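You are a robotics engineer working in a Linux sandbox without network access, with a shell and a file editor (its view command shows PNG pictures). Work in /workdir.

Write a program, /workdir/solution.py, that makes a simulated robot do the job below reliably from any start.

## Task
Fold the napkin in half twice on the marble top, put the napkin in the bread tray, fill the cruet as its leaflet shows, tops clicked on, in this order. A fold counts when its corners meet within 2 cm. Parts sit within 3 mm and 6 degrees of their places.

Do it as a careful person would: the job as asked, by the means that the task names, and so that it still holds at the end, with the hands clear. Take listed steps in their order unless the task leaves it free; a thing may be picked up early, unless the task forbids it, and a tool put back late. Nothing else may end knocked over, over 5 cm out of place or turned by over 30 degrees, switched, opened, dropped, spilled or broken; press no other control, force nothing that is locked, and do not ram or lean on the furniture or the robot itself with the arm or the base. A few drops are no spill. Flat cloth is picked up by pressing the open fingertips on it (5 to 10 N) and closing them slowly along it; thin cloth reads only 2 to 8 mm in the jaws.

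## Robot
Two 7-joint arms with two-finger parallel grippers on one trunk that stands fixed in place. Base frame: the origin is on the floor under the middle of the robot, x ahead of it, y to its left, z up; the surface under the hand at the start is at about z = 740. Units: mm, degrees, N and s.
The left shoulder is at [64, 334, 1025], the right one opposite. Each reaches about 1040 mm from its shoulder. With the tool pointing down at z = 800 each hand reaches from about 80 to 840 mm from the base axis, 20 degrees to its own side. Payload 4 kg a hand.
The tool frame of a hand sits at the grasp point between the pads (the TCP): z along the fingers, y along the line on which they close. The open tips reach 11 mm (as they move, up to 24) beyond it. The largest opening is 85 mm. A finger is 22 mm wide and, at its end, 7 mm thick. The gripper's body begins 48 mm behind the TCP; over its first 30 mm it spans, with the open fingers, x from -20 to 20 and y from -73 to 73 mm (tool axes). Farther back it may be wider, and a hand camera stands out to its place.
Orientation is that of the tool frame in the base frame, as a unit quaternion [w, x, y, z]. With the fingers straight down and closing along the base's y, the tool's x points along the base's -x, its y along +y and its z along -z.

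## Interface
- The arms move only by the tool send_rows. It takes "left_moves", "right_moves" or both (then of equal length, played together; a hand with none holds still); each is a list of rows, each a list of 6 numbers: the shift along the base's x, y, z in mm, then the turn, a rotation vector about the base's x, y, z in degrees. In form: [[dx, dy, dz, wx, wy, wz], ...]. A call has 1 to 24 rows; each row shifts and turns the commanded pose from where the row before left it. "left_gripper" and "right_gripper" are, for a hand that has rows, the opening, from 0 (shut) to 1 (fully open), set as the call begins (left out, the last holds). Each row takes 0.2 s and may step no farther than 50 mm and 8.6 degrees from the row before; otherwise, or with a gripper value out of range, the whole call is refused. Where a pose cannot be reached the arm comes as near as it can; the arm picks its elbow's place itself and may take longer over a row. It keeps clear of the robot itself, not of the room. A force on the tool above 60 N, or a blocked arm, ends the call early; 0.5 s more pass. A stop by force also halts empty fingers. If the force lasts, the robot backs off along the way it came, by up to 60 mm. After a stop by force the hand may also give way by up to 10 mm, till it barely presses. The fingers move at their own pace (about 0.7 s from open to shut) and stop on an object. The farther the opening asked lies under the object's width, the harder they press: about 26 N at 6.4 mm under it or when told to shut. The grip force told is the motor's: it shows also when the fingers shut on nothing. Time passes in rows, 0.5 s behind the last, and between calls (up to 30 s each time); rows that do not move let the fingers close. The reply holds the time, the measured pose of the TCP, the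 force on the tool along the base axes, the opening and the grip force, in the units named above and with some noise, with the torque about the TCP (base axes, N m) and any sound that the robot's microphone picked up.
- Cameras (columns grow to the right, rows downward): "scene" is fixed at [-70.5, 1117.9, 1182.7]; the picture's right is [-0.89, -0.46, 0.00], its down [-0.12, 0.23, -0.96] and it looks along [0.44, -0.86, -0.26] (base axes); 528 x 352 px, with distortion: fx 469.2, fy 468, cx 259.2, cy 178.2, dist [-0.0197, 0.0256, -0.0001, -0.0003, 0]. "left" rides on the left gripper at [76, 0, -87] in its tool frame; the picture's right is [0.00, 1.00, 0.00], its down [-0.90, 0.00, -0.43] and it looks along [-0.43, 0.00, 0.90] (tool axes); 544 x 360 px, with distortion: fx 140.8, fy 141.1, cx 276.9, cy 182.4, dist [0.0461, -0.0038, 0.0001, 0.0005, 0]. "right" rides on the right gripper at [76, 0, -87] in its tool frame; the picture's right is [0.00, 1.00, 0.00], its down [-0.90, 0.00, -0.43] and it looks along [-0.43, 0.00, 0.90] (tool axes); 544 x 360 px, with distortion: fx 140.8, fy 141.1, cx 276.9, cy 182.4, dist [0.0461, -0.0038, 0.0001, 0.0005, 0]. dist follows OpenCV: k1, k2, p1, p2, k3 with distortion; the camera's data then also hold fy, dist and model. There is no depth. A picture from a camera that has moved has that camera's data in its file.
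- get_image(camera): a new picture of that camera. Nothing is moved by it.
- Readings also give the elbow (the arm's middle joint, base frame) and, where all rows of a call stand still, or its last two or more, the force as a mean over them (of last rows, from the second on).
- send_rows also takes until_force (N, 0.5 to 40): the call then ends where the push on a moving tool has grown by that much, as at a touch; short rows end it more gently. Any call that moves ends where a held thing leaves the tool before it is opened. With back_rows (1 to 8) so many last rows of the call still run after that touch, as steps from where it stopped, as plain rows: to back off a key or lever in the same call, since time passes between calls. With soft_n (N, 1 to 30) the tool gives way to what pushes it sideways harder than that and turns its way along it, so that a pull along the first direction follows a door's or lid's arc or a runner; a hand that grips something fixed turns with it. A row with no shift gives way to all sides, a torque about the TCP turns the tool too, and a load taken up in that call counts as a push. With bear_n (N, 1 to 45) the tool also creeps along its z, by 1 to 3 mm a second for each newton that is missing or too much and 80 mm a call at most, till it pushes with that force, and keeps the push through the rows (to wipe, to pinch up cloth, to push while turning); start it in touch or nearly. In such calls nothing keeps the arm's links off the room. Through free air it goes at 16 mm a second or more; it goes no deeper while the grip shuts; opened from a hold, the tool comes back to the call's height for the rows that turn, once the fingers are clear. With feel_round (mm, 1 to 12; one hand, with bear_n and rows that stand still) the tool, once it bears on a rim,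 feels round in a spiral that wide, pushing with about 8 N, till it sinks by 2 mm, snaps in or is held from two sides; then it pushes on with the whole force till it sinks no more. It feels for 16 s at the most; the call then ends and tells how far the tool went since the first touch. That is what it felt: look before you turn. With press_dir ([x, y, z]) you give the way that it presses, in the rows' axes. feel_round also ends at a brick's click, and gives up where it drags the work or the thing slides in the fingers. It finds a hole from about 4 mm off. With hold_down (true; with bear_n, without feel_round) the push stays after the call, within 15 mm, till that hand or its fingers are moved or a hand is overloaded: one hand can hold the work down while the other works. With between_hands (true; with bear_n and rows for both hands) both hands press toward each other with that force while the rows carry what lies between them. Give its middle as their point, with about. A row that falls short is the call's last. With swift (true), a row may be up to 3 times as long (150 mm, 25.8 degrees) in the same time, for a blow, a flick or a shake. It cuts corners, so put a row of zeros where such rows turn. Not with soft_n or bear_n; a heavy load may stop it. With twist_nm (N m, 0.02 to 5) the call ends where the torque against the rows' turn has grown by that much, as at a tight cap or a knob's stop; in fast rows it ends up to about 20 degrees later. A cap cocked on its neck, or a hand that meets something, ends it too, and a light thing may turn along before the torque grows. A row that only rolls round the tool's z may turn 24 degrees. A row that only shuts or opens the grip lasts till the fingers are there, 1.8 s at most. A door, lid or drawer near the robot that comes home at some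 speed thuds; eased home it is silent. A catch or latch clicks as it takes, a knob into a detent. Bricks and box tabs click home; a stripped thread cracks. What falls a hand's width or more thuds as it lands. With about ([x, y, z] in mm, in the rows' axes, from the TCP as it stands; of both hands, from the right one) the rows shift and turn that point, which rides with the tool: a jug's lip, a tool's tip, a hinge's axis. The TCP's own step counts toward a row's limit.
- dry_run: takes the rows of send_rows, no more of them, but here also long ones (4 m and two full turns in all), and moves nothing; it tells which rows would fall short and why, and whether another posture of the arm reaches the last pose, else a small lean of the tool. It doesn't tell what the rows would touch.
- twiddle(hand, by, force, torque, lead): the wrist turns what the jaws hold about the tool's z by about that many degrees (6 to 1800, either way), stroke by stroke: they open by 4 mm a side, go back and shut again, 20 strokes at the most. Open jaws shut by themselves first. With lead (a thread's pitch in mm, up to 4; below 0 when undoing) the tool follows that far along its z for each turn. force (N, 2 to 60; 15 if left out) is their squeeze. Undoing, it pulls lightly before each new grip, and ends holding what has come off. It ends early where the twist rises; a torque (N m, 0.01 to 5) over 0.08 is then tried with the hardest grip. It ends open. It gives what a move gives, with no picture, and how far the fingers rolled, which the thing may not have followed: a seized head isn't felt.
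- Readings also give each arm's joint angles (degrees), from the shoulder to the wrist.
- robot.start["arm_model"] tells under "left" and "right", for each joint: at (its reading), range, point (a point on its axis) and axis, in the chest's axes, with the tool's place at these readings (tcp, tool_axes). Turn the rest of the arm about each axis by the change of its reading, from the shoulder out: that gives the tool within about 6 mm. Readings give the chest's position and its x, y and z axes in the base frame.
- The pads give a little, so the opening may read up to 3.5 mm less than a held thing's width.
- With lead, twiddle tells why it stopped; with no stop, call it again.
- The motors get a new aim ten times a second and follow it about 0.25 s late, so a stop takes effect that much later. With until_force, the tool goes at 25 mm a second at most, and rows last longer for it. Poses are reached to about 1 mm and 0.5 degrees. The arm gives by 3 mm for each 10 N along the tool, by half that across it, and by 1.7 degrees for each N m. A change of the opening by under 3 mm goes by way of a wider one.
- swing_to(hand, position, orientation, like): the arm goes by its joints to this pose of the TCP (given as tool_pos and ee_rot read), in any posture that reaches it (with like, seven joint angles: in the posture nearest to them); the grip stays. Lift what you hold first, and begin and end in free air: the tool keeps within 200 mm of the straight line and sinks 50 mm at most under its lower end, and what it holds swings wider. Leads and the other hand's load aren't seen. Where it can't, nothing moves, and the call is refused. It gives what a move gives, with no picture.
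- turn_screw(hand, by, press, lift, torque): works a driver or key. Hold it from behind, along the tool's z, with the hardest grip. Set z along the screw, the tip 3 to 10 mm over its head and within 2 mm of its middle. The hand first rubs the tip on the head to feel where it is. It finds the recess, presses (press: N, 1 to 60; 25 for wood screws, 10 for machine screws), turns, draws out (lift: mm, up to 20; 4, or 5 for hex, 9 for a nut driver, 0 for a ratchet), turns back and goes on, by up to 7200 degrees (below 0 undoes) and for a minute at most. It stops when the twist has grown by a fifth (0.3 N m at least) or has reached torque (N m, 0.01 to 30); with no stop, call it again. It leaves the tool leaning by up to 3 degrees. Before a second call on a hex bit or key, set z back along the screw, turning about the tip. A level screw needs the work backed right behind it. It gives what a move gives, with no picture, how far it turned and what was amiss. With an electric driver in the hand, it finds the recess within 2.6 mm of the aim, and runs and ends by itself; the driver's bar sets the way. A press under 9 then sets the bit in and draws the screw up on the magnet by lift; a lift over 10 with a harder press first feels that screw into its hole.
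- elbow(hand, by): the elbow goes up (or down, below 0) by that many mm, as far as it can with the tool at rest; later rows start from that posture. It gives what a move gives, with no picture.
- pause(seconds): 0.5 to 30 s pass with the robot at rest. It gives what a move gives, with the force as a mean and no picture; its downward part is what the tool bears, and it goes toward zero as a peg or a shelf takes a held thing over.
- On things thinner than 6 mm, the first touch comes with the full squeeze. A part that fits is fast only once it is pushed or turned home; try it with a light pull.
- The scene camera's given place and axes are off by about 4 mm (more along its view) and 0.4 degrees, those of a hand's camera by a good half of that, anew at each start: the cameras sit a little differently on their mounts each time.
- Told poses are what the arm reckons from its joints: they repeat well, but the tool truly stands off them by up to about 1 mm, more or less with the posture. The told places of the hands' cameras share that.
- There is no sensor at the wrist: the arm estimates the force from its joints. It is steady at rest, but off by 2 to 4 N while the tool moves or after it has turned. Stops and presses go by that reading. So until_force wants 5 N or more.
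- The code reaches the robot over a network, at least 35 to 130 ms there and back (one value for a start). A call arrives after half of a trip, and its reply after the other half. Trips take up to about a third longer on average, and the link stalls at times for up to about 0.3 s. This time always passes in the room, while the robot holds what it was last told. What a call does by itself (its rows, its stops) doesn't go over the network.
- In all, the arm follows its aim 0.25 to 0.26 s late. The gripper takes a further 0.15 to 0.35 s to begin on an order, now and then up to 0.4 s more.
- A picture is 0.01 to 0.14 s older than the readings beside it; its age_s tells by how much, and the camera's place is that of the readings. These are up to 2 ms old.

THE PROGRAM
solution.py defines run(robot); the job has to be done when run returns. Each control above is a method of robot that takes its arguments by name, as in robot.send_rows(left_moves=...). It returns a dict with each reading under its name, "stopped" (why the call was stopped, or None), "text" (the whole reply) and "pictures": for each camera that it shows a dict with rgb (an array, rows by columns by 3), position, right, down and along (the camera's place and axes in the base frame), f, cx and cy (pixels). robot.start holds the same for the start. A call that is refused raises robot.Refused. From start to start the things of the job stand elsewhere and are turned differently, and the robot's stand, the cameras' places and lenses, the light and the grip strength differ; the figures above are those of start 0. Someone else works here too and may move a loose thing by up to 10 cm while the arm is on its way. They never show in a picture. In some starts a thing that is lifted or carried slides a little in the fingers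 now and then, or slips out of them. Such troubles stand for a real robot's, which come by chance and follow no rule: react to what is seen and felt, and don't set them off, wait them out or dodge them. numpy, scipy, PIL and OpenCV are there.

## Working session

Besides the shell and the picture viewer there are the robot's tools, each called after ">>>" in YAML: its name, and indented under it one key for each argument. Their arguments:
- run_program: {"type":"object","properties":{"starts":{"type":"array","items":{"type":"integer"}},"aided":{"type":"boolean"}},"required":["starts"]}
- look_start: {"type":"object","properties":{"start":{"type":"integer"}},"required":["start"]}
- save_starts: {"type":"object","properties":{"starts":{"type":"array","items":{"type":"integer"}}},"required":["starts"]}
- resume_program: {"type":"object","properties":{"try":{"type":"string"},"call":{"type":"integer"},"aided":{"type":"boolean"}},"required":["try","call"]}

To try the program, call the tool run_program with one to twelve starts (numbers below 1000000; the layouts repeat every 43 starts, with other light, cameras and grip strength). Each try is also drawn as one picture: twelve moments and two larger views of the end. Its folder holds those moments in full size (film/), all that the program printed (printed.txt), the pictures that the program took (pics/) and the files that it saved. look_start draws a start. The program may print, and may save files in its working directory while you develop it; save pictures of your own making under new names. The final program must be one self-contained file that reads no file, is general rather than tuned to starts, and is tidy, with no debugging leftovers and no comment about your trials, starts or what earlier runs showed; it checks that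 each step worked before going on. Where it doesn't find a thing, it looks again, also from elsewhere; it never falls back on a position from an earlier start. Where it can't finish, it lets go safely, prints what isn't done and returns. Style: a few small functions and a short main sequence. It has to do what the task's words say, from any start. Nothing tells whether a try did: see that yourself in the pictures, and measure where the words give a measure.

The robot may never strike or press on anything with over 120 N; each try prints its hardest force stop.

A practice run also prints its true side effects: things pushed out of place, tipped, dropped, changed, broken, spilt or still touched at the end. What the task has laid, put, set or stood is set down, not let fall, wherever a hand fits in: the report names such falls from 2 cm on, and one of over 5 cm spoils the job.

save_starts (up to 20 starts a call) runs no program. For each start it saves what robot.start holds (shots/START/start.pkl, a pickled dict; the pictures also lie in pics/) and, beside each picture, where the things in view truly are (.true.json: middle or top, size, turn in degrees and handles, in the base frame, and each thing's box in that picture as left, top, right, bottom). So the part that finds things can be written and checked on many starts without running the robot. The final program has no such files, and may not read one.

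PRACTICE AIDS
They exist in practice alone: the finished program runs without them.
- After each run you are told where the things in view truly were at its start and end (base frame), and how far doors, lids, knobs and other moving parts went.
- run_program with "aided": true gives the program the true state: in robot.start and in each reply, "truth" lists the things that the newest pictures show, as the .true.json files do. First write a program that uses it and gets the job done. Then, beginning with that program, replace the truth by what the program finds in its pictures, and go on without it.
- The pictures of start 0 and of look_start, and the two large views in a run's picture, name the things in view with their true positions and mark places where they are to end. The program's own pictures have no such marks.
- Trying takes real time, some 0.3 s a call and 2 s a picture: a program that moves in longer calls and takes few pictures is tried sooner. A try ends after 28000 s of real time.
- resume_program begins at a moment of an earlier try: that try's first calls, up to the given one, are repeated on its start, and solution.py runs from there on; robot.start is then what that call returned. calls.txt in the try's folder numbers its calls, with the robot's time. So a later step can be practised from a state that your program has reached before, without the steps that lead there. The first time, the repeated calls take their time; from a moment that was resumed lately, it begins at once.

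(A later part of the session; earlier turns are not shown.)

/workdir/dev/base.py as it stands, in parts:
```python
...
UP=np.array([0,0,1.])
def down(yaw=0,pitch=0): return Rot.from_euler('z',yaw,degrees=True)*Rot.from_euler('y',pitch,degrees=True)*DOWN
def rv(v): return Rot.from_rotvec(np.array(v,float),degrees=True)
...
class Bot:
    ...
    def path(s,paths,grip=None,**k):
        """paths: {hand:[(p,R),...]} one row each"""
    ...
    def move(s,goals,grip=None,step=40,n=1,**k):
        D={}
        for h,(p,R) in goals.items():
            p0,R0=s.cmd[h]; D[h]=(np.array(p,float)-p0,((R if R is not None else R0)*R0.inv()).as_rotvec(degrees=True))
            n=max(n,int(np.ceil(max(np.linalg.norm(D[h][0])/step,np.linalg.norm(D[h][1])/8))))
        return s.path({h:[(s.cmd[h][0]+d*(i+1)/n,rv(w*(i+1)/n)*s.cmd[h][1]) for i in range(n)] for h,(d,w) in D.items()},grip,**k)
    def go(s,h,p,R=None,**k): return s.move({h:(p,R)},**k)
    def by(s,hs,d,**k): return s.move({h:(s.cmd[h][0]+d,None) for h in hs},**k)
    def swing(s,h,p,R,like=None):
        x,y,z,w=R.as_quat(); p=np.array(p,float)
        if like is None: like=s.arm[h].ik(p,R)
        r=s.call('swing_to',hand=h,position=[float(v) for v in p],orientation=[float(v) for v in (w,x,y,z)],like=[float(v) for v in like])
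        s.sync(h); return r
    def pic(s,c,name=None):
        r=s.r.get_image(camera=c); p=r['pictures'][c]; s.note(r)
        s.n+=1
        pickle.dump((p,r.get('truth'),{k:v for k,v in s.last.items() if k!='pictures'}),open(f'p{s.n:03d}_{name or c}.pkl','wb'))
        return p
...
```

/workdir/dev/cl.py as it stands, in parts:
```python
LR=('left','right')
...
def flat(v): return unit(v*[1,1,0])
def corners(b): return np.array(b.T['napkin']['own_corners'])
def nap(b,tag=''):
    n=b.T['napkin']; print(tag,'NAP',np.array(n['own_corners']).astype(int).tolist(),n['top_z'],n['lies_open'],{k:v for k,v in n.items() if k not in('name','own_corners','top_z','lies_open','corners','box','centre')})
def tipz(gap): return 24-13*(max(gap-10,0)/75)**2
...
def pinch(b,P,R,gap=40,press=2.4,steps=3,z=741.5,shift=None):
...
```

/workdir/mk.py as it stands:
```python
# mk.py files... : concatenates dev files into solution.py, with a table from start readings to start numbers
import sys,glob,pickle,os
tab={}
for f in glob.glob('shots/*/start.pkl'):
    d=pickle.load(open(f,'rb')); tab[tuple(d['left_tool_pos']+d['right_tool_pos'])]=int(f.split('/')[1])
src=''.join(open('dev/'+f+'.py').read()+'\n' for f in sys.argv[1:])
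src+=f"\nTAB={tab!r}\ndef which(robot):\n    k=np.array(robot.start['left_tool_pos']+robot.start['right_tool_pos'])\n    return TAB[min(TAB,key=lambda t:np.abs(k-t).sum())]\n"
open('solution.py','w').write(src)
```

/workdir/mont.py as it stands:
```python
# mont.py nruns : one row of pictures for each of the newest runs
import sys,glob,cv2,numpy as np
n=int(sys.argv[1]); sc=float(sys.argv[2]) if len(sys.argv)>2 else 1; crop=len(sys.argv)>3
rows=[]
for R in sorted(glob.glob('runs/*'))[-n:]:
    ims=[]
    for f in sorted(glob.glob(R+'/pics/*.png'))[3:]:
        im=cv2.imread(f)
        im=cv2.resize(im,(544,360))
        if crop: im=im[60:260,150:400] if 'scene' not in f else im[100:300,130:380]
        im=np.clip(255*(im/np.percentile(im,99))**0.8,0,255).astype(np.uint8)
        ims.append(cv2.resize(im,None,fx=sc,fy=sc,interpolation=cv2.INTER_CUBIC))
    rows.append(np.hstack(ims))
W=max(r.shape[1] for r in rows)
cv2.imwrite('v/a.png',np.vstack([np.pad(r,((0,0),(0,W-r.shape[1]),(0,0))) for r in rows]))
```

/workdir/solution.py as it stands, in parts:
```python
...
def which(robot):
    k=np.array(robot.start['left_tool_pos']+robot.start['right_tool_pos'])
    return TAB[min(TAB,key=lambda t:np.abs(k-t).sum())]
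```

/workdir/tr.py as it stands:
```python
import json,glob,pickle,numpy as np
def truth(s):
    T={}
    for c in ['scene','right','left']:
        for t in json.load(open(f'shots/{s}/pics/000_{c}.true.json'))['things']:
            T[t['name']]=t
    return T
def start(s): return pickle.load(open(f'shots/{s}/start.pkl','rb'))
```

```bash
cd /workdir; python3 -c "
from tr import *
import json
for t in truth(4).values(): print(json.dumps(t))
print(start(4).keys())
"; cat lay.py
```

```text
{"name": "napkin", "centre": [571.0, 44.0, 741.0], "corners": [[408.0, 170.0, 741.0], [437.0, -112.0, 741.0], [734.0, -90.0, 741.0], [703.0, 206.0, 741.0]], "top_z": 757.0, "own_corners": [[408.0, 170.0, 741.0], [437.0, -112.0, 741.0], [734.0, -90.0, 741.0], [703.0, 206.0, 741.0]], "lies_open": 1.0, "box": [171, 83, 316, 219]}
{"name": "marble top", "top": [643.0, -15.0, 740.0], "size": [920.0, 675.0], "yaw": -90.0}
{"name": "tray", "top": [591.0, 344.0, 745.0], "size": [190.0, 190.0], "yaw": -78.0}
{"name": "cruet stand", "centre": [644.0, -218.0, 751.0], "size": [132.0, 132.0, 22.0], "yaw": -98.0, "tilt": 0, "foot_top_z": [740.0, 762.0], "box": [109, 163, 186, 221]}
{"name": "oil bottle", "centre": [688.0, -409.0, 791.0], "size": [40.0, 40.0, 102.0], "yaw": -66.0, "tilt": 0, "foot_top_z": [740.0, 842.0], "box": [13, 200, 94, 239]}
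{"name": "salt shaker", "centre": [442.0, -238.0, 775.0], "size": [40.0, 40.0, 70.0], "yaw": 155.0, "tilt": 0, "foot_top_z": [740.0, 810.0], "box": [37, 79, 117, 112]}
{"name": "chilli pot", "centre": [503.0, -306.0, 767.0], "size": [40.0, 40.0, 54.0], "yaw": -88.0, "tilt": 0, "foot_top_z": [740.0, 794.0], "box": [36, 121, 98, 146]}
{"name": "cheese pot", "centre": [520.0, -192.0, 767.0], "size": [40.0, 40.0, 54.0], "yaw": 4.0, "tilt": 0, "foot_top_z": [740.0, 794.0], "box": [112, 132, 157, 156]}
{"name": "bottle cap", "centre": [530.0, -428.0, 748.0], "size": [24.0, 24.0, 17.0], "yaw": -21.0, "tilt": 0, "foot_top_z": [740.0, 757.0], "box": [10, 137, 39, 151]}
{"name": "shaker top", "centre": [364.0, -60.0, 749.0], "size": [41.0, 41.0, 18.0], "yaw": -80.0, "tilt": 0, "foot_top_z": [740.0, 758.0], "box": [169, 30, 201, 66]}
{"name": "chilli pot lid", "centre": [423.0, -424.0, 747.0], "size": [41.0, 41.0, 14.0], "yaw": -40.0, "tilt": 0, "foot_top_z": [740.0, 754.0], "box": [-16, 70, 4, 97]}
{"name": "cheese pot lid", "centre": [613.0, -369.0, 747.0], "size": [41.0, 41.0, 14.0], "yaw": 175.0, "tilt": 0, "foot_top_z": [740.0, 754.0], "box": [68, 172, 95, 189]}
{"name": "bread tray", "centre": [591.0, 344.0, 757.0], "size": [200.0, 200.0, 35.0], "yaw": -78.0, "tilt": 0, "foot_top_z": [740.0, 775.0], "box": [335, 121, 454, 221]}
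dict_keys(['stopped', 'text', 'clock', 'left_tool_pos', 'left_ee_rot', 'left_contact_force', 'left_wrist_torque', 'left_finger_gap', 'left_grasp_force', 'left_joint angles', 'left_elbow', 'right_tool_pos', 'right_ee_rot', 'right_contact_force', 'right_wrist_torque', 'right_finger_gap', 'right_grasp_force', 'right_joint angles', 'right_elbow', 'chest position', 'chest axes', 'pictures', 'arm_model'])
from tr import *
import cv2
W=400;H=330
def P(p): return (int((450-p[1])*0.37),int((1100-p[0])*0.37))
def rect(c,s,yaw):
    a=np.radians(yaw);u=np.array([np.cos(a),np.sin(a)]);v=np.array([-u[1],u[0]])
    return [np.array(c[:2])+i*u*s[0]/2+j*v*s[1]/2 for i,j in [(1,1),(1,-1),(-1,-1),(-1,1)]]
col={'oil bottle':(0,160,0),'salt shaker':(120,120,120),'chilli pot':(0,0,220),'cheese pot':(0,200,220),'bottle cap':(0,160,0),'shaker top':(120,120,120),'chilli pot lid':(0,0,220),'cheese pot lid':(0,200,220)}
ims=[]
for s in range(43):
    T=truth(s);im=np.full((H,W,3),255,np.uint8)
    for n,k,c in [('marble top','top',(0,0,0)),('tray','top',(0,100,200)),('cruet stand','centre',(0,50,100))]:
        if n not in T: continue
        t=T[n];cv2.polylines(im,[np.array([P(p) for p in rect(t[k],t['size'],t['yaw'])])],True,c,1,cv2.LINE_AA)
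    cv2.polylines(im,[np.array([P(p) for p in T['napkin']['own_corners']])],True,(255,0,0),1,cv2.LINE_AA)
    for n in col:
        if n in T:
            t=T[n];cv2.circle(im,P(t['centre']),int(t['size'][0]/2*.37),col[n],-1 if t['size'][2]>30 else 1,cv2.LINE_AA)
    cv2.putText(im,str(s),(5,20),0,.6,(0,0,0))
    ims.append(im)
ims+= [ims[0]*0]*5
for k in range(3):
    cv2.imwrite(f'v/lay{k}.png',np.vstack([np.hstack(ims[k*16+r*4:k*16+r*4+4]) for r in range(4)]))
```

View /workdir/start0/pics/000_scene.png

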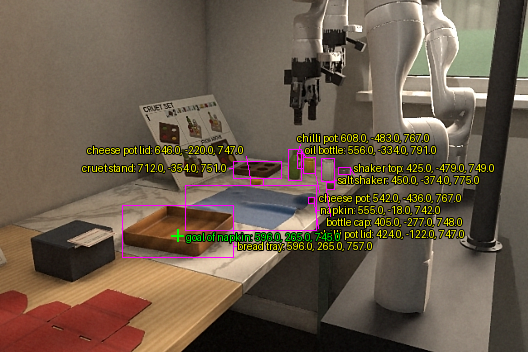

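View /workdir/v/lay0.png

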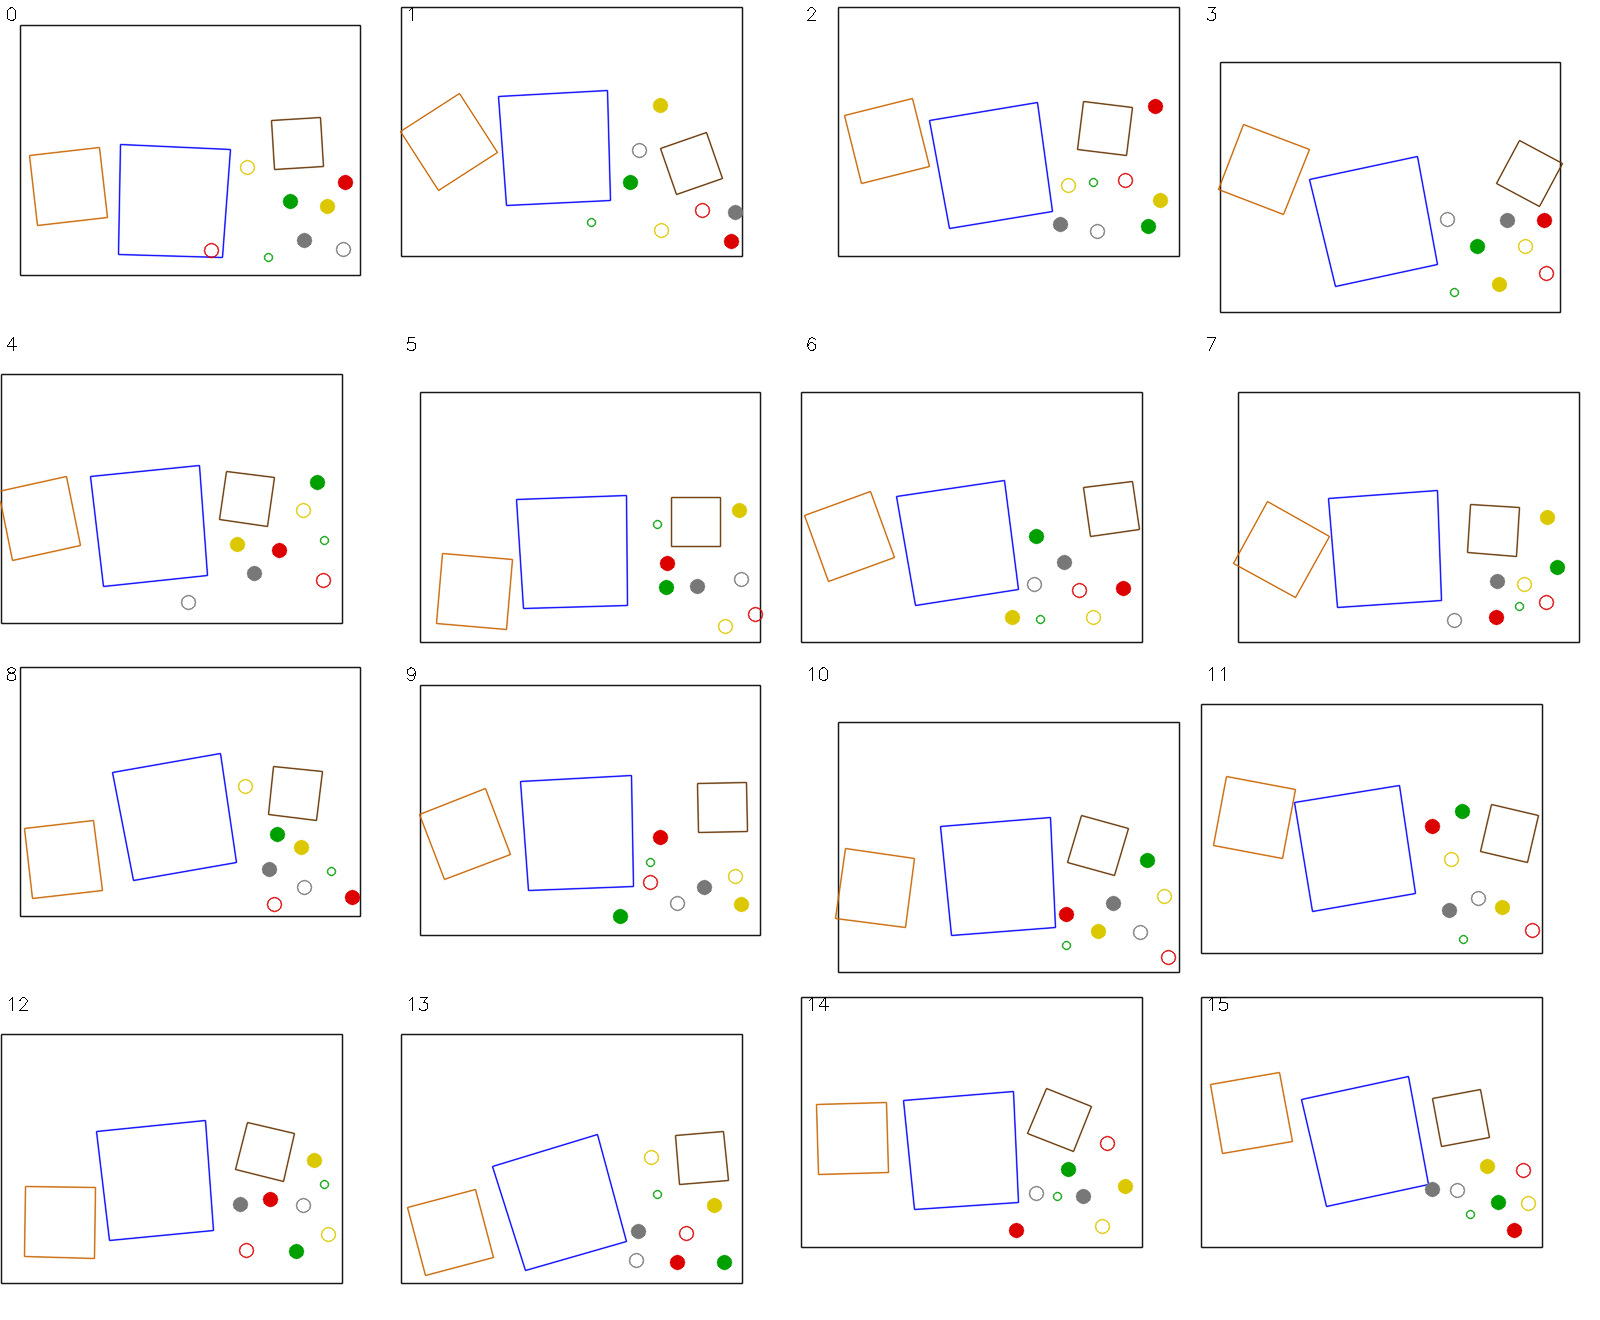

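```bash
cd /workdir; cat > dev/e4.py <<'EOF'
def sh(b,hs,tag):
    if tag in('lifted',): print('  ',tag,[(b.last[h+'_finger_gap'],b.last[h+'_grasp_force']) for h in hs])
def err(b,tag,u,pairs=((0,3),(1,2))):
    c=corners(b); v=np.cross(UP,u); M=np.array([u,v,UP])
    print(tag,[np.round(M@(c[i]-c[j])).astype(int).tolist() for i,j in pairs],b.T['napkin']['top_z'],b.T['napkin']['lies_open'])
P4=((1,2),(0,2),(3,2))
def laydown(b,B,n=16):
    A={h:b.cmd[h] for h in B}
    b.path({h:[(np.r_[(A[h][0]+(B[h]-A[h][0])*np.sin(np.pi/2*k/n))[:2],B[h][2]+(A[h][0][2]-B[h][2])*(1+np.cos(np.pi*k/n))/2],A[h][1]) for k in range(1,n+1)] for h in B})
def sweep(b,hs,u,g,tip,L):
    b.by(hs,[0,0,0],n=3,grip=g/85)
    b.by(hs,(tip+tipz(g)-b.cmd[hs[0]][0][2])*UP,n=2)
    b.by(hs,L*u,n=8); b.by(hs,[0,0,30],n=3)
def run(robot):
    b=Bot(robot); t=time.time(); s=which(robot)
    iv,lift,back,two={4:(14,130,36,1),47:(40,130,36,0),90:(55,130,36,0),133:(55,130,25,0),176:(40,130,25,1),219:(65,130,30,0)}[s]; print('VAR',iv,lift,back,two)
    b.swing('right',[450,-150,950],down(-90))
    b.swing('left',[450,200,950],down(-90))
    c=corners(b)
    u=flat(c[3]-c[0]+c[2]-c[1]); v=np.cross(UP,u); a=np.degrees(np.arctan2(u[1],u[0]))
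    iu,gap=14,38
    P={'left':c[0]+iu*u-iv*v,'right':c[1]+iu*u+iv*v}
    R={'left':down(a-90),'right':down(a-90)}
    pinch(b,P,R,gap=gap)
    b.move({'left':(b.cmd['left'][0]+20*UP+6*v,None),'right':(b.cmd['right'][0]+20*UP-6*v,None)},n=3,grip=0); sh(b,LR,'lifted')
    b.by(LR,(lift-20)*UP,step=15)
    c=corners(b); m=(c[2]+c[3])/2; w=(b.cmd['left'][0]-b.cmd['right'][0])@v/2
    laydown(b,{'left':m+w*v+30*UP-back*u,'right':m-w*v+30*UP-back*u})
    err(b,'end',u); b.pic('right')
    sweep(b,LR,u,20,747,42); err(b,'swept',u)
    if two:
        b.by(LR,-37*u,n=2); sweep(b,LR,u,20,745.5,58); err(b,'swept2',u)
    b.by(LR,[0,0,80],n=3); b.pic('right'); err(b,'up',u); nap(b)
    b.go('right',[450,-250,1000])
    # fold 2
    c=corners(b); v=flat(c[3]-c[2]); u=np.cross(v,UP); a=np.degrees(np.arctan2(u[1],u[0])); L=['left']
    b.go('left',np.r_[c[3][:2],900]-70*u,down(a-180))
    pinch(b,{'left':c[3]-70*u-17*v},{'left':down(a-180)},gap=42,z=743)
    b.by(L,20*UP,n=3,grip=0); sh(b,L,'lifted'); b.by(L,110*UP,step=15)
    c=corners(b); laydown(b,{'left':c[2]-70*u+33*v+34*UP}); err(b,'end2',u,P4); b.pic('left')
    sweep(b,L,-v,22,751,42); err(b,'swept',u,P4)
    b.by(L,[0,0,80],n=3); b.pic('left'); err(b,'up',u,P4); nap(b)
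    # tray
    c=corners(b); n=b.T['napkin']; K=np.array(n['corners']); print(K)
    spine=np.mean(sorted(K@v)[2:]); mid=K.mean(0); e=mid+(spine-mid@v)*v
    pinch(b,{'left':e-16*v},{'left':down(a-180)},gap=42,z=745)
    b.by(L,20*UP,n=3,grip=0); sh(b,L,'lifted'); b.by(L,170*UP,step=15); err(b,'hang',u,P4); b.pic('right')
    T=b.T['tray']; ta=(T['yaw']-a+45)%90-45+a; tv=rv([0,0,ta]).apply([0,1,0]); tc=np.array(T['top'])
    b.go('left',np.r_[(tc-60*tv)[:2],955],down(ta-180),step=20)
    b.go('left',np.r_[(tc-60*tv)[:2],745+24+125],step=15)
    laydown(b,{'left':tc+55*tv+34*UP}); err(b,'laid',u,P4)
    b.by(L,[0,0,0],n=3,grip=30/85); b.by(L,[0,0,110],n=5); b.pic('left'); err(b,'done',u,P4); nap(b)
EOF
python3 mk.py base cl e4
```

```text
(no output)
```

>>> run_program:
  starts: [4,47,90,133,176,219]
  aided: true

```text
start 4: the program ran to its end; ended at 124 s after 59 calls; force stops 0; side effects: none; picture: runs/012_start4/film.png
truly, at the start (base frame, mm): napkin middle [571.0, 44.0, 741.0], its own corners [[408.0, 170.0, 741.0], [437.0, -112.0, 741.0], [734.0, -90.0, 741.0], [703.0, 206.0, 741.0]], 100% lying open; marble top top [643.0, -15.0, 740.0], turned -90.0 degrees; tray top [591.0, 344.0, 745.0], turned -78.0 degrees; cruet stand middle [644.0, -218.0, 751.0], turned -98.0 degrees; oil bottle middle [688.0, -409.0, 791.0], turned -66.0 degrees; salt shaker middle [442.0, -238.0, 775.0], turned 155.0 degrees; chilli pot middle [503.0, -306.0, 767.0], turned -88.0 degrees; cheese pot middle [520.0, -192.0, 767.0], turned 4.0 degrees; bottle cap middle [530.0, -428.0, 748.0], turned -21.0 degrees; shaker top middle [364.0, -60.0, 749.0], turned -80.0 degrees; chilli pot lid middle [423.0, -424.0, 747.0], turned -40.0 degrees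; cheese pot lid middle [613.0, -369.0, 747.0], turned 175.0 degrees; bread tray middle [591.0, 344.0, 757.0], turned -78.0 degrees
truly, at the end (base frame, mm): napkin middle [590.0, 344.0, 752.0], its own corners [[664.0, 283.0, 748.0], [674.0, 294.0, 755.0], [664.0, 321.0, 746.0], [666.0, 298.0, 767.0]], 25% lying open; marble top top [643.0, -15.0, 740.0], turned -90.0 degrees; tray top [591.0, 344.0, 745.0], turned -78.0 degrees; cruet stand middle [644.0, -218.0, 751.0], turned -98.0 degrees; oil bottle middle [688.0, -409.0, 791.0], turned -66.0 degrees; salt shaker middle [442.0, -238.0, 775.0], turned 155.0 degrees; chilli pot middle [503.0, -306.0, 767.0], turned -88.0 degrees; cheese pot middle [520.0, -192.0, 767.0], turned 4.0 degrees; shaker top middle [364.0, -60.0, 749.0], turned -80.0 degrees; chilli pot lid middle [423.0, -424.0, 747.0], turned -40.0 degrees; cheese pot lid middle [613.0, -369.0, 747.0], turned 175.0 degrees; bread tray middle [591.0, 344.0, 757.0], turned -78.0 degrees; label middle [588.0, 548.0, 816.0], turned -90.0 degrees; label feeder middle [641.0, 548.0, 777.0], turned -90.0 degrees; mailer right inner wall middle [455.0, 624.0, 741.0], turned to 0.0 degrees (shut 90.0, open 0.0); mailer right wall top middle [455.0, 657.0, 741.0], turned to 0.0 degrees (shut 90.0, open 0.0)
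truly, parts that move: mailer right inner wall turns from 90 (shut) to 0 (open) degrees: 0 at the start, 0 to 0 on the way, 0 at the end; mailer right wall top turns from 90 (shut) to 0 (open) degrees: 0 at the start, 0 to 0 on the way, 0 at the end
VAR 14 130 36 1
   lifted [(2.0, 34.7), (2.0, 34.5)]
end [[-34, -1, 5], [-36, 1, 7]] 762.0 0.52
swept [[-8, -1, 14], [-18, 2, 16]] 757.0 0.52
swept2 [[0, -1, 10], [-5, 0, 13]] 754.0 0.52
up [[0, -1, 10], [-5, 0, 13]] 754.0 0.52
 NAP [[658, 200, 751], [685, -95, 754], [690, -95, 741], [658, 201, 741]] 754.0 0.52 {}
   lifted [(3.2, 6.7)]
end2 [[-1, 1, 4], [-1, 38, 20], [-14, 59, 4]] 772.0 0.24
swept [[0, 1, 2], [-11, -26, 0], [-7, -21, 7]] 758.0 0.27
up [[0, 1, 2], [-11, -26, 0], [-7, -21, 7]] 758.0 0.27
 NAP [[666, -63, 741], [674, -35, 743], [674, -36, 741], [669, -58, 748]] 758.0 0.27 {}
[[506.  73. 740.]
 [540. -77. 756.]
 [666. -63. 741.]
 [654.  95. 742.]]
   lifted [(2.8, 5.8)]
hang [[20, -14, 6], [11, -26, 1], [18, -43, 24]] 951.0 0.09
laid [[8, -28, 11], [-2, -37, 2], [1, -23, 22]] 780.0 0.24
done [[7, -28, 9], [-4, -38, 2], [0, -23, 21]] 777.0 0.25
 NAP [[664, 283, 748], [674, 294, 755], [664, 321, 746], [666, 298, 767]] 777.0 0.25 {}

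start 47: the program ran to its end; ended at 120 s after 54 calls; force stops 0; side effects: none; picture: runs/012_start47/film.png
truly, at the start (base frame, mm): napkin middle [571.0, 44.0, 741.0], its own corners [[408.0, 170.0, 741.0], [437.0, -112.0, 741.0], [734.0, -90.0, 741.0], [703.0, 206.0, 741.0]], 100% lying open; marble top top [643.0, -15.0, 740.0], turned -90.0 degrees; tray top [591.0, 344.0, 745.0], turned -78.0 degrees; cruet stand middle [644.0, -218.0, 751.0], turned -98.0 degrees; oil bottle middle [688.0, -409.0, 791.0], turned -66.0 degrees; salt shaker middle [442.0, -238.0, 775.0], turned 155.0 degrees; chilli pot middle [503.0, -306.0, 767.0], turned -88.0 degrees; cheese pot middle [520.0, -192.0, 767.0], turned 4.0 degrees; bottle cap middle [530.0, -428.0, 748.0], turned -21.0 degrees; shaker top middle [364.0, -60.0, 749.0], turned -80.0 degrees; chilli pot lid middle [423.0, -424.0, 747.0], turned -40.0 degrees; cheese pot lid middle [613.0, -369.0, 747.0], turned 175.0 degrees; bread tray middle [591.0, 344.0, 757.0], turned -78.0 degrees; cruet leaflet middle [851.0, -196.0, 873.0], turned -87.0 degrees
truly, at the end (base frame, mm): napkin middle [582.0, 307.0, 764.0], its own corners [[632.0, 203.0, 741.0], [537.0, 189.0, 741.0], [657.0, 310.0, 746.0], [667.0, 305.0, 746.0]], 32% lying open; marble top top [643.0, -15.0, 740.0], turned -90.0 degrees; tray top [591.0, 344.0, 745.0], turned -78.0 degrees; cruet stand middle [644.0, -218.0, 751.0], turned -98.0 degrees; oil bottle middle [688.0, -409.0, 791.0], turned -66.0 degrees; salt shaker middle [442.0, -238.0, 775.0], turned 155.0 degrees; chilli pot middle [503.0, -306.0, 767.0], turned -88.0 degrees; cheese pot middle [520.0, -192.0, 767.0], turned 4.0 degrees; bottle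 cap middle [530.0, -428.0, 748.0], turned -21.0 degrees; shaker top middle [364.0, -60.0, 749.0], turned -80.0 degrees; chilli pot lid middle [423.0, -424.0, 747.0], turned -40.0 degrees; cheese pot lid middle [613.0, -369.0, 747.0], turned 175.0 degrees; bread tray middle [591.0, 344.0, 757.0], turned -78.0 degrees; label middle [588.0, 548.0, 816.0], turned -90.0 degrees; label feeder middle [641.0, 548.0, 777.0], turned -90.0 degrees; mailer right inner wall middle [455.0, 624.0, 741.0], turned to 0.0 degrees (shut 90.0, open 0.0)
truly, parts that move: mailer right inner wall turns from 90 (shut) to 0 (open) degrees: 0 at the start, 0 to 0 on the way, 0 at the end
VAR 40 130 36 0
   lifted [(2.0, 22.0), (2.0, 21.8)]
end [[-42, -4, 6], [-54, 6, 11]] 761.0 0.52
swept [[-8, -1, 13], [-10, 4, 14]] 755.0 0.52
up [[-8, -1, 13], [-10, 4, 14]] 755.0 0.52
 NAP [[607, 197, 754], [639, -94, 755], [649, -97, 741], [615, 199, 741]] 755.0 0.52 {}
   lifted [(4.7, 6.2)]
end2 [[-4, 2, 1], [-10, 53, 25], [-13, 64, 12]] 767.0 0.26
swept [[-4, 2, 1], [-7, -4, 5], [-2, 3, 8]] 763.0 0.26
up [[-4, 2, 1], [-7, -4, 5], [-2, 3, 8]] 763.0 0.26
 NAP [[633, -22, 746], [635, -15, 742], [639, -17, 741], [637, -14, 749]] 763.0 0.26 {}
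[[471. 107. 748.]
 [490. -37. 741.]
 [639. -17. 741.]
 [616. 129. 749.]]
   lifted [(2.0, 22.0)]
hang [[-6, -42, -20], [-19, -51, -25], [17, -49, 31]] 949.0 0.09
laid [[-130, -107, -5], [-35, -102, -5], [9, -6, 0]] 801.0 0.31
done [[-133, -107, -5], [-37, -103, -5], [9, -6, 0]] 803.0 0.32
 NAP [[632, 203, 741], [537, 189, 741], [657, 310, 746], [667, 305, 746]] 803.0 0.32 {}

start 90: the program ran to its end; ended at 127 s after 54 calls; force stops 0; side effects: none; picture: runs/012_start90/film.png
truly, at the start (base frame, mm): napkin middle [571.0, 44.0, 741.0], its own corners [[408.0, 170.0, 741.0], [437.0, -112.0, 741.0], [734.0, -90.0, 741.0], [703.0, 206.0, 741.0]], 100% lying open; marble top top [643.0, -15.0, 740.0], turned -90.0 degrees; tray top [591.0, 344.0, 745.0], turned -78.0 degrees; cruet stand middle [644.0, -218.0, 751.0], turned -98.0 degrees; oil bottle middle [688.0, -409.0, 791.0], turned -66.0 degrees; salt shaker middle [442.0, -238.0, 775.0], turned 155.0 degrees; chilli pot middle [503.0, -306.0, 767.0], turned -88.0 degrees; cheese pot middle [520.0, -192.0, 767.0], turned 4.0 degrees; bottle cap middle [530.0, -428.0, 748.0], turned -21.0 degrees; shaker top middle [364.0, -60.0, 749.0], turned -80.0 degrees; chilli pot lid middle [423.0, -424.0, 747.0], turned -40.0 degrees; cheese pot lid middle [613.0, -369.0, 747.0], turned 175.0 degrees; bread tray middle [591.0, 344.0, 757.0], turned -78.0 degrees; cruet leaflet middle [851.0, -196.0, 873.0], turned -87.0 degrees
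truly, at the end (base frame, mm): napkin middle [592.0, 303.0, 759.0], its own corners [[630.0, 189.0, 741.0], [552.0, 186.0, 741.0], [648.0, 326.0, 746.0], [673.0, 300.0, 761.0]], 33% lying open; marble top top [643.0, -15.0, 740.0], turned -90.0 degrees; tray top [591.0, 344.0, 745.0], turned -78.0 degrees; cruet stand middle [644.0, -218.0, 751.0], turned -98.0 degrees; oil bottle middle [688.0, -409.0, 791.0], turned -66.0 degrees; salt shaker middle [442.0, -238.0, 775.0], turned 155.0 degrees; chilli pot middle [503.0, -306.0, 767.0], turned -88.0 degrees; cheese pot middle [520.0, -192.0, 767.0], turned 4.0 degrees; shaker top middle [364.0, -60.0, 749.0], turned -80.0 degrees; chilli pot lid middle [423.0, -424.0, 747.0], turned -40.0 degrees; cheese pot lid middle [613.0, -369.0, 747.0], turned 175.0 degrees; bread tray middle [591.0, 344.0, 757.0], turned -78.0 degrees; label middle [588.0, 548.0, 816.0], turned -90.0 degrees; label feeder middle [641.0, 548.0, 777.0], turned -90.0 degrees; mailer right inner wall middle [455.0, 624.0, 741.0], turned to 0.0 degrees (shut 90.0, open 0.0); mailer right wall top middle [455.0, 657.0, 741.0], turned to 0.0 degrees (shut 90.0, open 0.0)
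truly, parts that move: mailer right inner wall turns from 90 (shut) to 0 (open) degrees: 0 at the start, 0 to 0 on the way, 0 at the end; mailer right wall top turns from 90 (shut) to 0 (open) degrees: 0 at the start, 0 to 0 on the way, 0 at the end
VAR 55 130 36 0
   lifted [(1.9, 9.4), (1.9, 35.8)]
end [[-50, -7, 5], [-62, 11, 10]] 760.0 0.52
swept [[-2, -2, 6], [-6, 1, 4]] 752.0 0.52
up [[-2, -2, 6], [-6, 1, 4]] 752.0 0.52
 NAP [[613, 197, 747], [643, -98, 745], [649, -98, 741], [615, 199, 741]] 752.0 0.52 {}
   lifted [(4.8, 9.7)]
end2 [[-6, 1, 1], [-8, 52, 21], [-12, 62, 14]] 767.0 0.26
swept [[-6, 1, 1], [-5, -2, 4], [-1, 4, 7]] 762.0 0.26
up [[-6, 1, 1], [-5, -2, 4], [-1, 4, 7]] 762.0 0.26
 NAP [[633, -15, 745], [632, -12, 742], [638, -12, 741], [637, -8, 748]] 762.0 0.26 {}
[[468. 111. 749.]
 [490. -33. 741.]
 [638. -12. 741.]
 [614. 136. 745.]]
   lifted [(1.5, 35.9)]
hang [[-5, -48, -36], [-10, -59, -36], [32, -44, 34]] 947.0 0.1
laid [[-110, -129, -5], [-33, -135, -5], [22, -30, 16]] 791.0 0.32
done [[-111, -128, -5], [-33, -134, -5], [22, -29, 15]] 791.0 0.33
 NAP [[630, 189, 741], [552, 186, 741], [648, 326, 746], [673, 300, 761]] 791.0 0.33 {}

start 133: the program ran to its end; ended at 105 s after 54 calls; force stops 0; side effects: none; picture: runs/012_start133/film.png
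truly, at the start (base frame, mm): napkin middle [571.0, 44.0, 741.0], its own corners [[408.0, 170.0, 741.0], [437.0, -112.0, 741.0], [734.0, -90.0, 741.0], [703.0, 206.0, 741.0]], 100% lying open; marble top top [643.0, -15.0, 740.0], turned -90.0 degrees; tray top [591.0, 344.0, 745.0], turned -78.0 degrees; cruet stand middle [644.0, -218.0, 751.0], turned -98.0 degrees; oil bottle middle [688.0, -409.0, 791.0], turned -66.0 degrees; salt shaker middle [442.0, -238.0, 775.0], turned 155.0 degrees; chilli pot middle [503.0, -306.0, 767.0], turned -88.0 degrees; cheese pot middle [520.0, -192.0, 767.0], turned 4.0 degrees; bottle cap middle [530.0, -428.0, 748.0], turned -21.0 degrees; shaker top middle [364.0, -60.0, 749.0], turned -80.0 degrees; chilli pot lid middle [423.0, -424.0, 747.0], turned -40.0 degrees; cheese pot lid middle [613.0, -369.0, 747.0], turned 175.0 degrees; bread tray middle [591.0, 344.0, 757.0], turned -78.0 degrees
truly, at the end (base frame, mm): napkin middle [587.0, 303.0, 760.0], its own corners [[634.0, 225.0, 741.0], [470.0, 219.0, 741.0], [653.0, 302.0, 745.0], [651.0, 279.0, 752.0]], 35% lying open; marble top top [643.0, -15.0, 740.0], turned -90.0 degrees; tray top [591.0, 344.0, 745.0], turned -78.0 degrees; cruet stand middle [644.0, -218.0, 751.0], turned -98.0 degrees; oil bottle middle [688.0, -409.0, 791.0], turned -66.0 degrees; salt shaker middle [442.0, -238.0, 775.0], turned 155.0 degrees; chilli pot middle [503.0, -306.0, 767.0], turned -88.0 degrees; cheese pot middle [520.0, -192.0, 767.0], turned 4.0 degrees; shaker top middle [364.0, -60.0, 749.0], turned -80.0 degrees; chilli pot lid middle [423.0, -424.0, 747.0], turned -40.0 degrees; cheese pot lid middle [613.0, -369.0, 747.0], turned 175.0 degrees; bread tray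 middle [591.0, 344.0, 757.0], turned -78.0 degrees; label middle [588.0, 548.0, 816.0], turned -90.0 degrees; label feeder middle [641.0, 548.0, 777.0], turned -90.0 degrees; mailer right inner wall middle [455.0, 624.0, 741.0], turned to 0.0 degrees (shut 90.0, open 0.0); mailer right wall top middle [455.0, 657.0, 741.0], turned to 0.0 degrees (shut 90.0, open 0.0)
truly, parts that move: mailer right inner wall turns from 90 (shut) to 0 (open) degrees: 0 at the start, 0 to 0 on the way, 0 at the end; mailer right wall top turns from 90 (shut) to 0 (open) degrees: 0 at the start, 0 to 0 on the way, 0 at the end
VAR 55 130 25 0
   lifted [(2.0, 26.6), (2.0, 27.2)]
end [[-41, -6, 7], [-54, 10, 5]] 761.0 0.5
swept [[4, -1, 6], [0, 1, 5]] 755.0 0.51
up [[4, -1, 6], [0, 1, 5]] 755.0 0.51
 NAP [[620, 198, 747], [651, -96, 746], [651, -97, 741], [616, 199, 741]] 755.0 0.51 {}
   lifted [(4.8, 7.1)]
end2 [[-1, 3, 1], [0, 54, 21], [-7, 60, 16]] 765.0 0.26
swept [[-1, 3, 1], [4, 0, 3], [2, 3, 6]] 757.0 0.26
up [[-1, 3, 1], [4, 0, 3], [2, 3, 6]] 757.0 0.26
 NAP [[648, -18, 744], [643, -15, 742], [644, -18, 741], [646, -15, 747]] 757.0 0.26 {}
[[479. 102. 752.]
 [497. -37. 741.]
 [648. -18. 744.]
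 [622. 129. 746.]]
   lifted [(10.9, 25.5)]
hang [[-73, -30, -48], [-18, -27, -48], [7, -33, 19]] 948.0 0.11
laid [[-191, -62, -4], [-28, -75, -4], [-4, -22, 8]] 794.0 0.35
done [[-191, -61, -4], [-28, -74, -4], [-5, -23, 7]] 794.0 0.35
 NAP [[634, 225, 741], [470, 219, 741], [653, 302, 745], [651, 279, 752]] 794.0 0.35 {}

start 176: the program ran to its end; ended at 118 s after 59 calls; force stops 0; side effects: none; picture: runs/012_start176/film.png
truly, at the start (base frame, mm): napkin middle [571.0, 44.0, 741.0], its own corners [[408.0, 170.0, 741.0], [437.0, -112.0, 741.0], [734.0, -90.0, 741.0], [703.0, 206.0, 741.0]], 100% lying open; marble top top [643.0, -15.0, 740.0], turned -90.0 degrees; tray top [591.0, 344.0, 745.0], turned -78.0 degrees; cruet stand middle [644.0, -218.0, 751.0], turned -98.0 degrees; oil bottle middle [688.0, -409.0, 791.0], turned -66.0 degrees; salt shaker middle [442.0, -238.0, 775.0], turned 155.0 degrees; chilli pot middle [503.0, -306.0, 767.0], turned -88.0 degrees; cheese pot middle [520.0, -192.0, 767.0], turned 4.0 degrees; bottle cap middle [530.0, -428.0, 748.0], turned -21.0 degrees; shaker top middle [364.0, -60.0, 749.0], turned -80.0 degrees; chilli pot lid middle [423.0, -424.0, 747.0], turned -40.0 degrees; cheese pot lid middle [613.0, -369.0, 747.0], turned 175.0 degrees; bread tray middle [591.0, 344.0, 757.0], turned -78.0 degrees; cruet leaflet middle [851.0, -196.0, 873.0], turned -87.0 degrees; label middle [588.0, 548.0, 816.0], turned -90.0 degrees
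truly, at the end (base frame, mm): napkin middle [597.0, 354.0, 753.0], its own corners [[685.0, 309.0, 746.0], [661.0, 311.0, 746.0], [663.0, 316.0, 746.0], [681.0, 312.0, 752.0]], 23% lying open; marble top top [643.0, -15.0, 740.0], turned -90.0 degrees; tray top [591.0, 344.0, 745.0], turned -78.0 degrees; cruet stand middle [644.0, -218.0, 751.0], turned -98.0 degrees; oil bottle middle [688.0, -409.0, 791.0], turned -66.0 degrees; salt shaker middle [442.0, -238.0, 775.0], turned 155.0 degrees; chilli pot middle [503.0, -306.0, 767.0], turned -88.0 degrees; cheese pot middle [520.0, -192.0, 767.0], turned 4.0 degrees; shaker top middle [364.0, -60.0, 749.0], turned -80.0 degrees; chilli pot lid middle [423.0, -424.0, 747.0], turned -40.0 degrees; cheese pot lid middle [613.0, -369.0, 747.0], turned 175.0 degrees; bread tray middle [591.0, 344.0, 757.0], turned -78.0 degrees; label middle [588.0, 548.0, 816.0], turned -90.0 degrees; label feeder middle [641.0, 548.0, 777.0], turned -90.0 degrees; mailer right inner wall middle [455.0, 624.0, 741.0], turned to 0.0 degrees (shut 90.0, open 0.0); mailer right wall top middle [455.0, 657.0, 741.0], turned to 0.0 degrees (shut 90.0, open 0.0)
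truly, parts that move: mailer right inner wall turns from 90 (shut) to 0 (open) degrees: 0 at the start, 0 to 0 on the way, 0 at the end; mailer right wall top turns from 90 (shut) to 0 (open) degrees: 0 at the start, 0 to 0 on the way, 0 at the end
VAR 40 130 25 1
   lifted [(1.9, 44.0), (1.9, 44.0)]
end [[-34, -4, 5], [-43, 6, 11]] 761.0 0.5
swept [[1, -2, 10], [-1, 0, 7]] 753.0 0.51
swept2 [[1, -2, 10], [-1, 0, 6]] 753.0 0.51
up [[1, -2, 10], [-1, 0, 6]] 753.0 0.51
 NAP [[617, 196, 751], [646, -98, 747], [647, -98, 741], [616, 198, 741]] 753.0 0.51 {}
   lifted [(4.0, 9.8)]
end2 [[0, 1, 2], [-7, 54, 38], [-22, 65, 19]] 779.0 0.26
swept [[0, 1, 1], [2, -1, 1], [-3, 2, 6]] 757.0 0.27
up [[0, 1, 1], [2, -1, 1], [-3, 2, 6]] 757.0 0.27
 NAP [[643, -16, 742], [641, -14, 742], [641, -15, 741], [638, -13, 747]] 757.0 0.27 {}
[[478. 111. 750.]
 [494. -32. 741.]
 [643. -16. 742.]
 [627. 130. 748.]]
   lifted [(2.4, 43.6)]
hang [[2, -16, 0], [22, -20, 30], [16, -51, 42]] 955.0 0.08
laid [[-4, -6, 0], [20, -9, 1], [15, -6, 7]] 786.0 0.22
done [[-3, -5, 0], [21, -9, 0], [17, -6, 6]] 776.0 0.23
 NAP [[685, 309, 746], [661, 311, 746], [663, 316, 746], [681, 312, 752]] 776.0 0.23 {}

start 219: the program ran to its end; ended at 111 s after 54 calls; force stops 0; side effects: none; picture: runs/012_start219/film.png
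truly, at the start (base frame, mm): napkin middle [571.0, 44.0, 741.0], its own corners [[408.0, 170.0, 741.0], [437.0, -112.0, 741.0], [734.0, -90.0, 741.0], [703.0, 206.0, 741.0]], 100% lying open; marble top top [643.0, -15.0, 740.0], turned -90.0 degrees; tray top [591.0, 344.0, 745.0], turned -78.0 degrees; cruet stand middle [644.0, -218.0, 751.0], turned -98.0 degrees; oil bottle middle [688.0, -409.0, 791.0], turned -66.0 degrees; salt shaker middle [442.0, -238.0, 775.0], turned 155.0 degrees; chilli pot middle [503.0, -306.0, 767.0], turned -88.0 degrees; cheese pot middle [520.0, -192.0, 767.0], turned 4.0 degrees; bottle cap middle [530.0, -428.0, 748.0], turned -21.0 degrees; shaker top middle [364.0, -60.0, 749.0], turned -80.0 degrees; chilli pot lid middle [423.0, -424.0, 747.0], turned -40.0 degrees; cheese pot lid middle [613.0, -369.0, 747.0], turned 175.0 degrees; bread tray middle [591.0, 344.0, 757.0], turned -78.0 degrees; label middle [588.0, 548.0, 816.0], turned -90.0 degrees
truly, at the end (base frame, mm): napkin middle [583.0, 299.0, 760.0], its own corners [[601.0, 171.0, 741.0], [494.0, 194.0, 742.0], [662.0, 305.0, 746.0], [670.0, 292.0, 760.0]], 34% lying open; marble top top [643.0, -15.0, 740.0], turned -90.0 degrees; tray top [591.0, 344.0, 745.0], turned -78.0 degrees; cruet stand middle [644.0, -218.0, 751.0], turned -98.0 degrees; oil bottle middle [688.0, -409.0, 791.0], turned -66.0 degrees; salt shaker middle [442.0, -238.0, 775.0], turned 155.0 degrees; chilli pot middle [503.0, -306.0, 767.0], turned -88.0 degrees; cheese pot middle [520.0, -192.0, 767.0], turned 4.0 degrees; shaker top middle [364.0, -60.0, 749.0], turned -80.0 degrees; chilli pot lid middle [423.0, -424.0, 747.0], turned -40.0 degrees; cheese pot lid middle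 [613.0, -369.0, 747.0], turned 175.0 degrees; bread tray middle [591.0, 344.0, 757.0], turned -78.0 degrees; label middle [588.0, 548.0, 816.0], turned -90.0 degrees; label feeder middle [641.0, 548.0, 777.0], turned -90.0 degrees; mailer right inner wall middle [455.0, 624.0, 741.0], turned to 0.0 degrees (shut 90.0, open 0.0); mailer right wall top middle [455.0, 657.0, 741.0], turned to 0.0 degrees (shut 90.0, open 0.0)
truly, parts that move: mailer right inner wall turns from 90 (shut) to 0 (open) degrees: 0 at the start, 0 to 0 on the way, 0 at the end; mailer right wall top turns from 90 (shut) to 0 (open) degrees: 0 at the start, 0 to 0 on the way, 0 at the end
VAR 65 130 30 0
   lifted [(2.0, 43.9), (2.0, 44.0)]
end [[-51, -8, 8], [-58, 10, 9]] 760.0 0.52
swept [[1, -3, 0], [-5, -1, 5]] 752.0 0.52
up [[1, -3, 0], [-5, -1, 5]] 752.0 0.52
 NAP [[614, 197, 741], [643, -97, 746], [648, -96, 741], [613, 200, 741]] 752.0 0.52 {}
   lifted [(4.7, 11.3)]
end2 [[-4, 1, 1], [-5, 50, 25], [-10, 60, 19]] 766.0 0.26
swept [[-4, 1, 1], [0, -4, 3], [1, 3, 7]] 761.0 0.26
up [[-4, 1, 1], [0, -4, 3], [1, 3, 7]] 761.0 0.26
 NAP [[639, -21, 744], [635, -16, 742], [639, -17, 741], [640, -14, 748]] 761.0 0.26 {}
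[[471. 101. 753.]
 [491. -38. 741.]
 [639. -21. 744.]
 [616. 128. 750.]]
   lifted [(9.0, 44.2)]
hang [[-43, -49, -48], [-26, -57, -48], [18, -60, 23]] 947.0 0.12
laid [[-180, -91, -4], [-76, -126, -5], [5, -14, 14]] 794.0 0.34
done [[-180, -91, -4], [-76, -126, -5], [6, -14, 14]] 794.0 0.34
 NAP [[601, 171, 741], [494, 194, 742], [662, 305, 746], [670, 292, 760]] 794.0 0.34 {}
```

```bash
cd /workdir; tail -22 runs/012_start133/calls.txt | cut -c1-150; python3 mont.py 6 0.6; 
```

```text
33 74.8 s send_rows
34 75.8 s send_rows
35 78.0 s send_rows
36 79.1 s send_rows
37 80.2 s send_rows
38 80.3 s get_image
39 81.7 s send_rows
40 82.8 s send_rows
41 84.0 s send_rows
42 85.3 s send_rows
43 86.9 s send_rows
44 88.9 s send_rows
45 89.9 s send_rows
46 91.0 s send_rows
47 94.1 s send_rows
48 94.2 s get_image
49 96.7 s send_rows
50 98.3 s send_rows
51 102.0 s send_rows
52 103.6 s send_rows
53 105.1 s send_rows
54 105.2 s get_image
```

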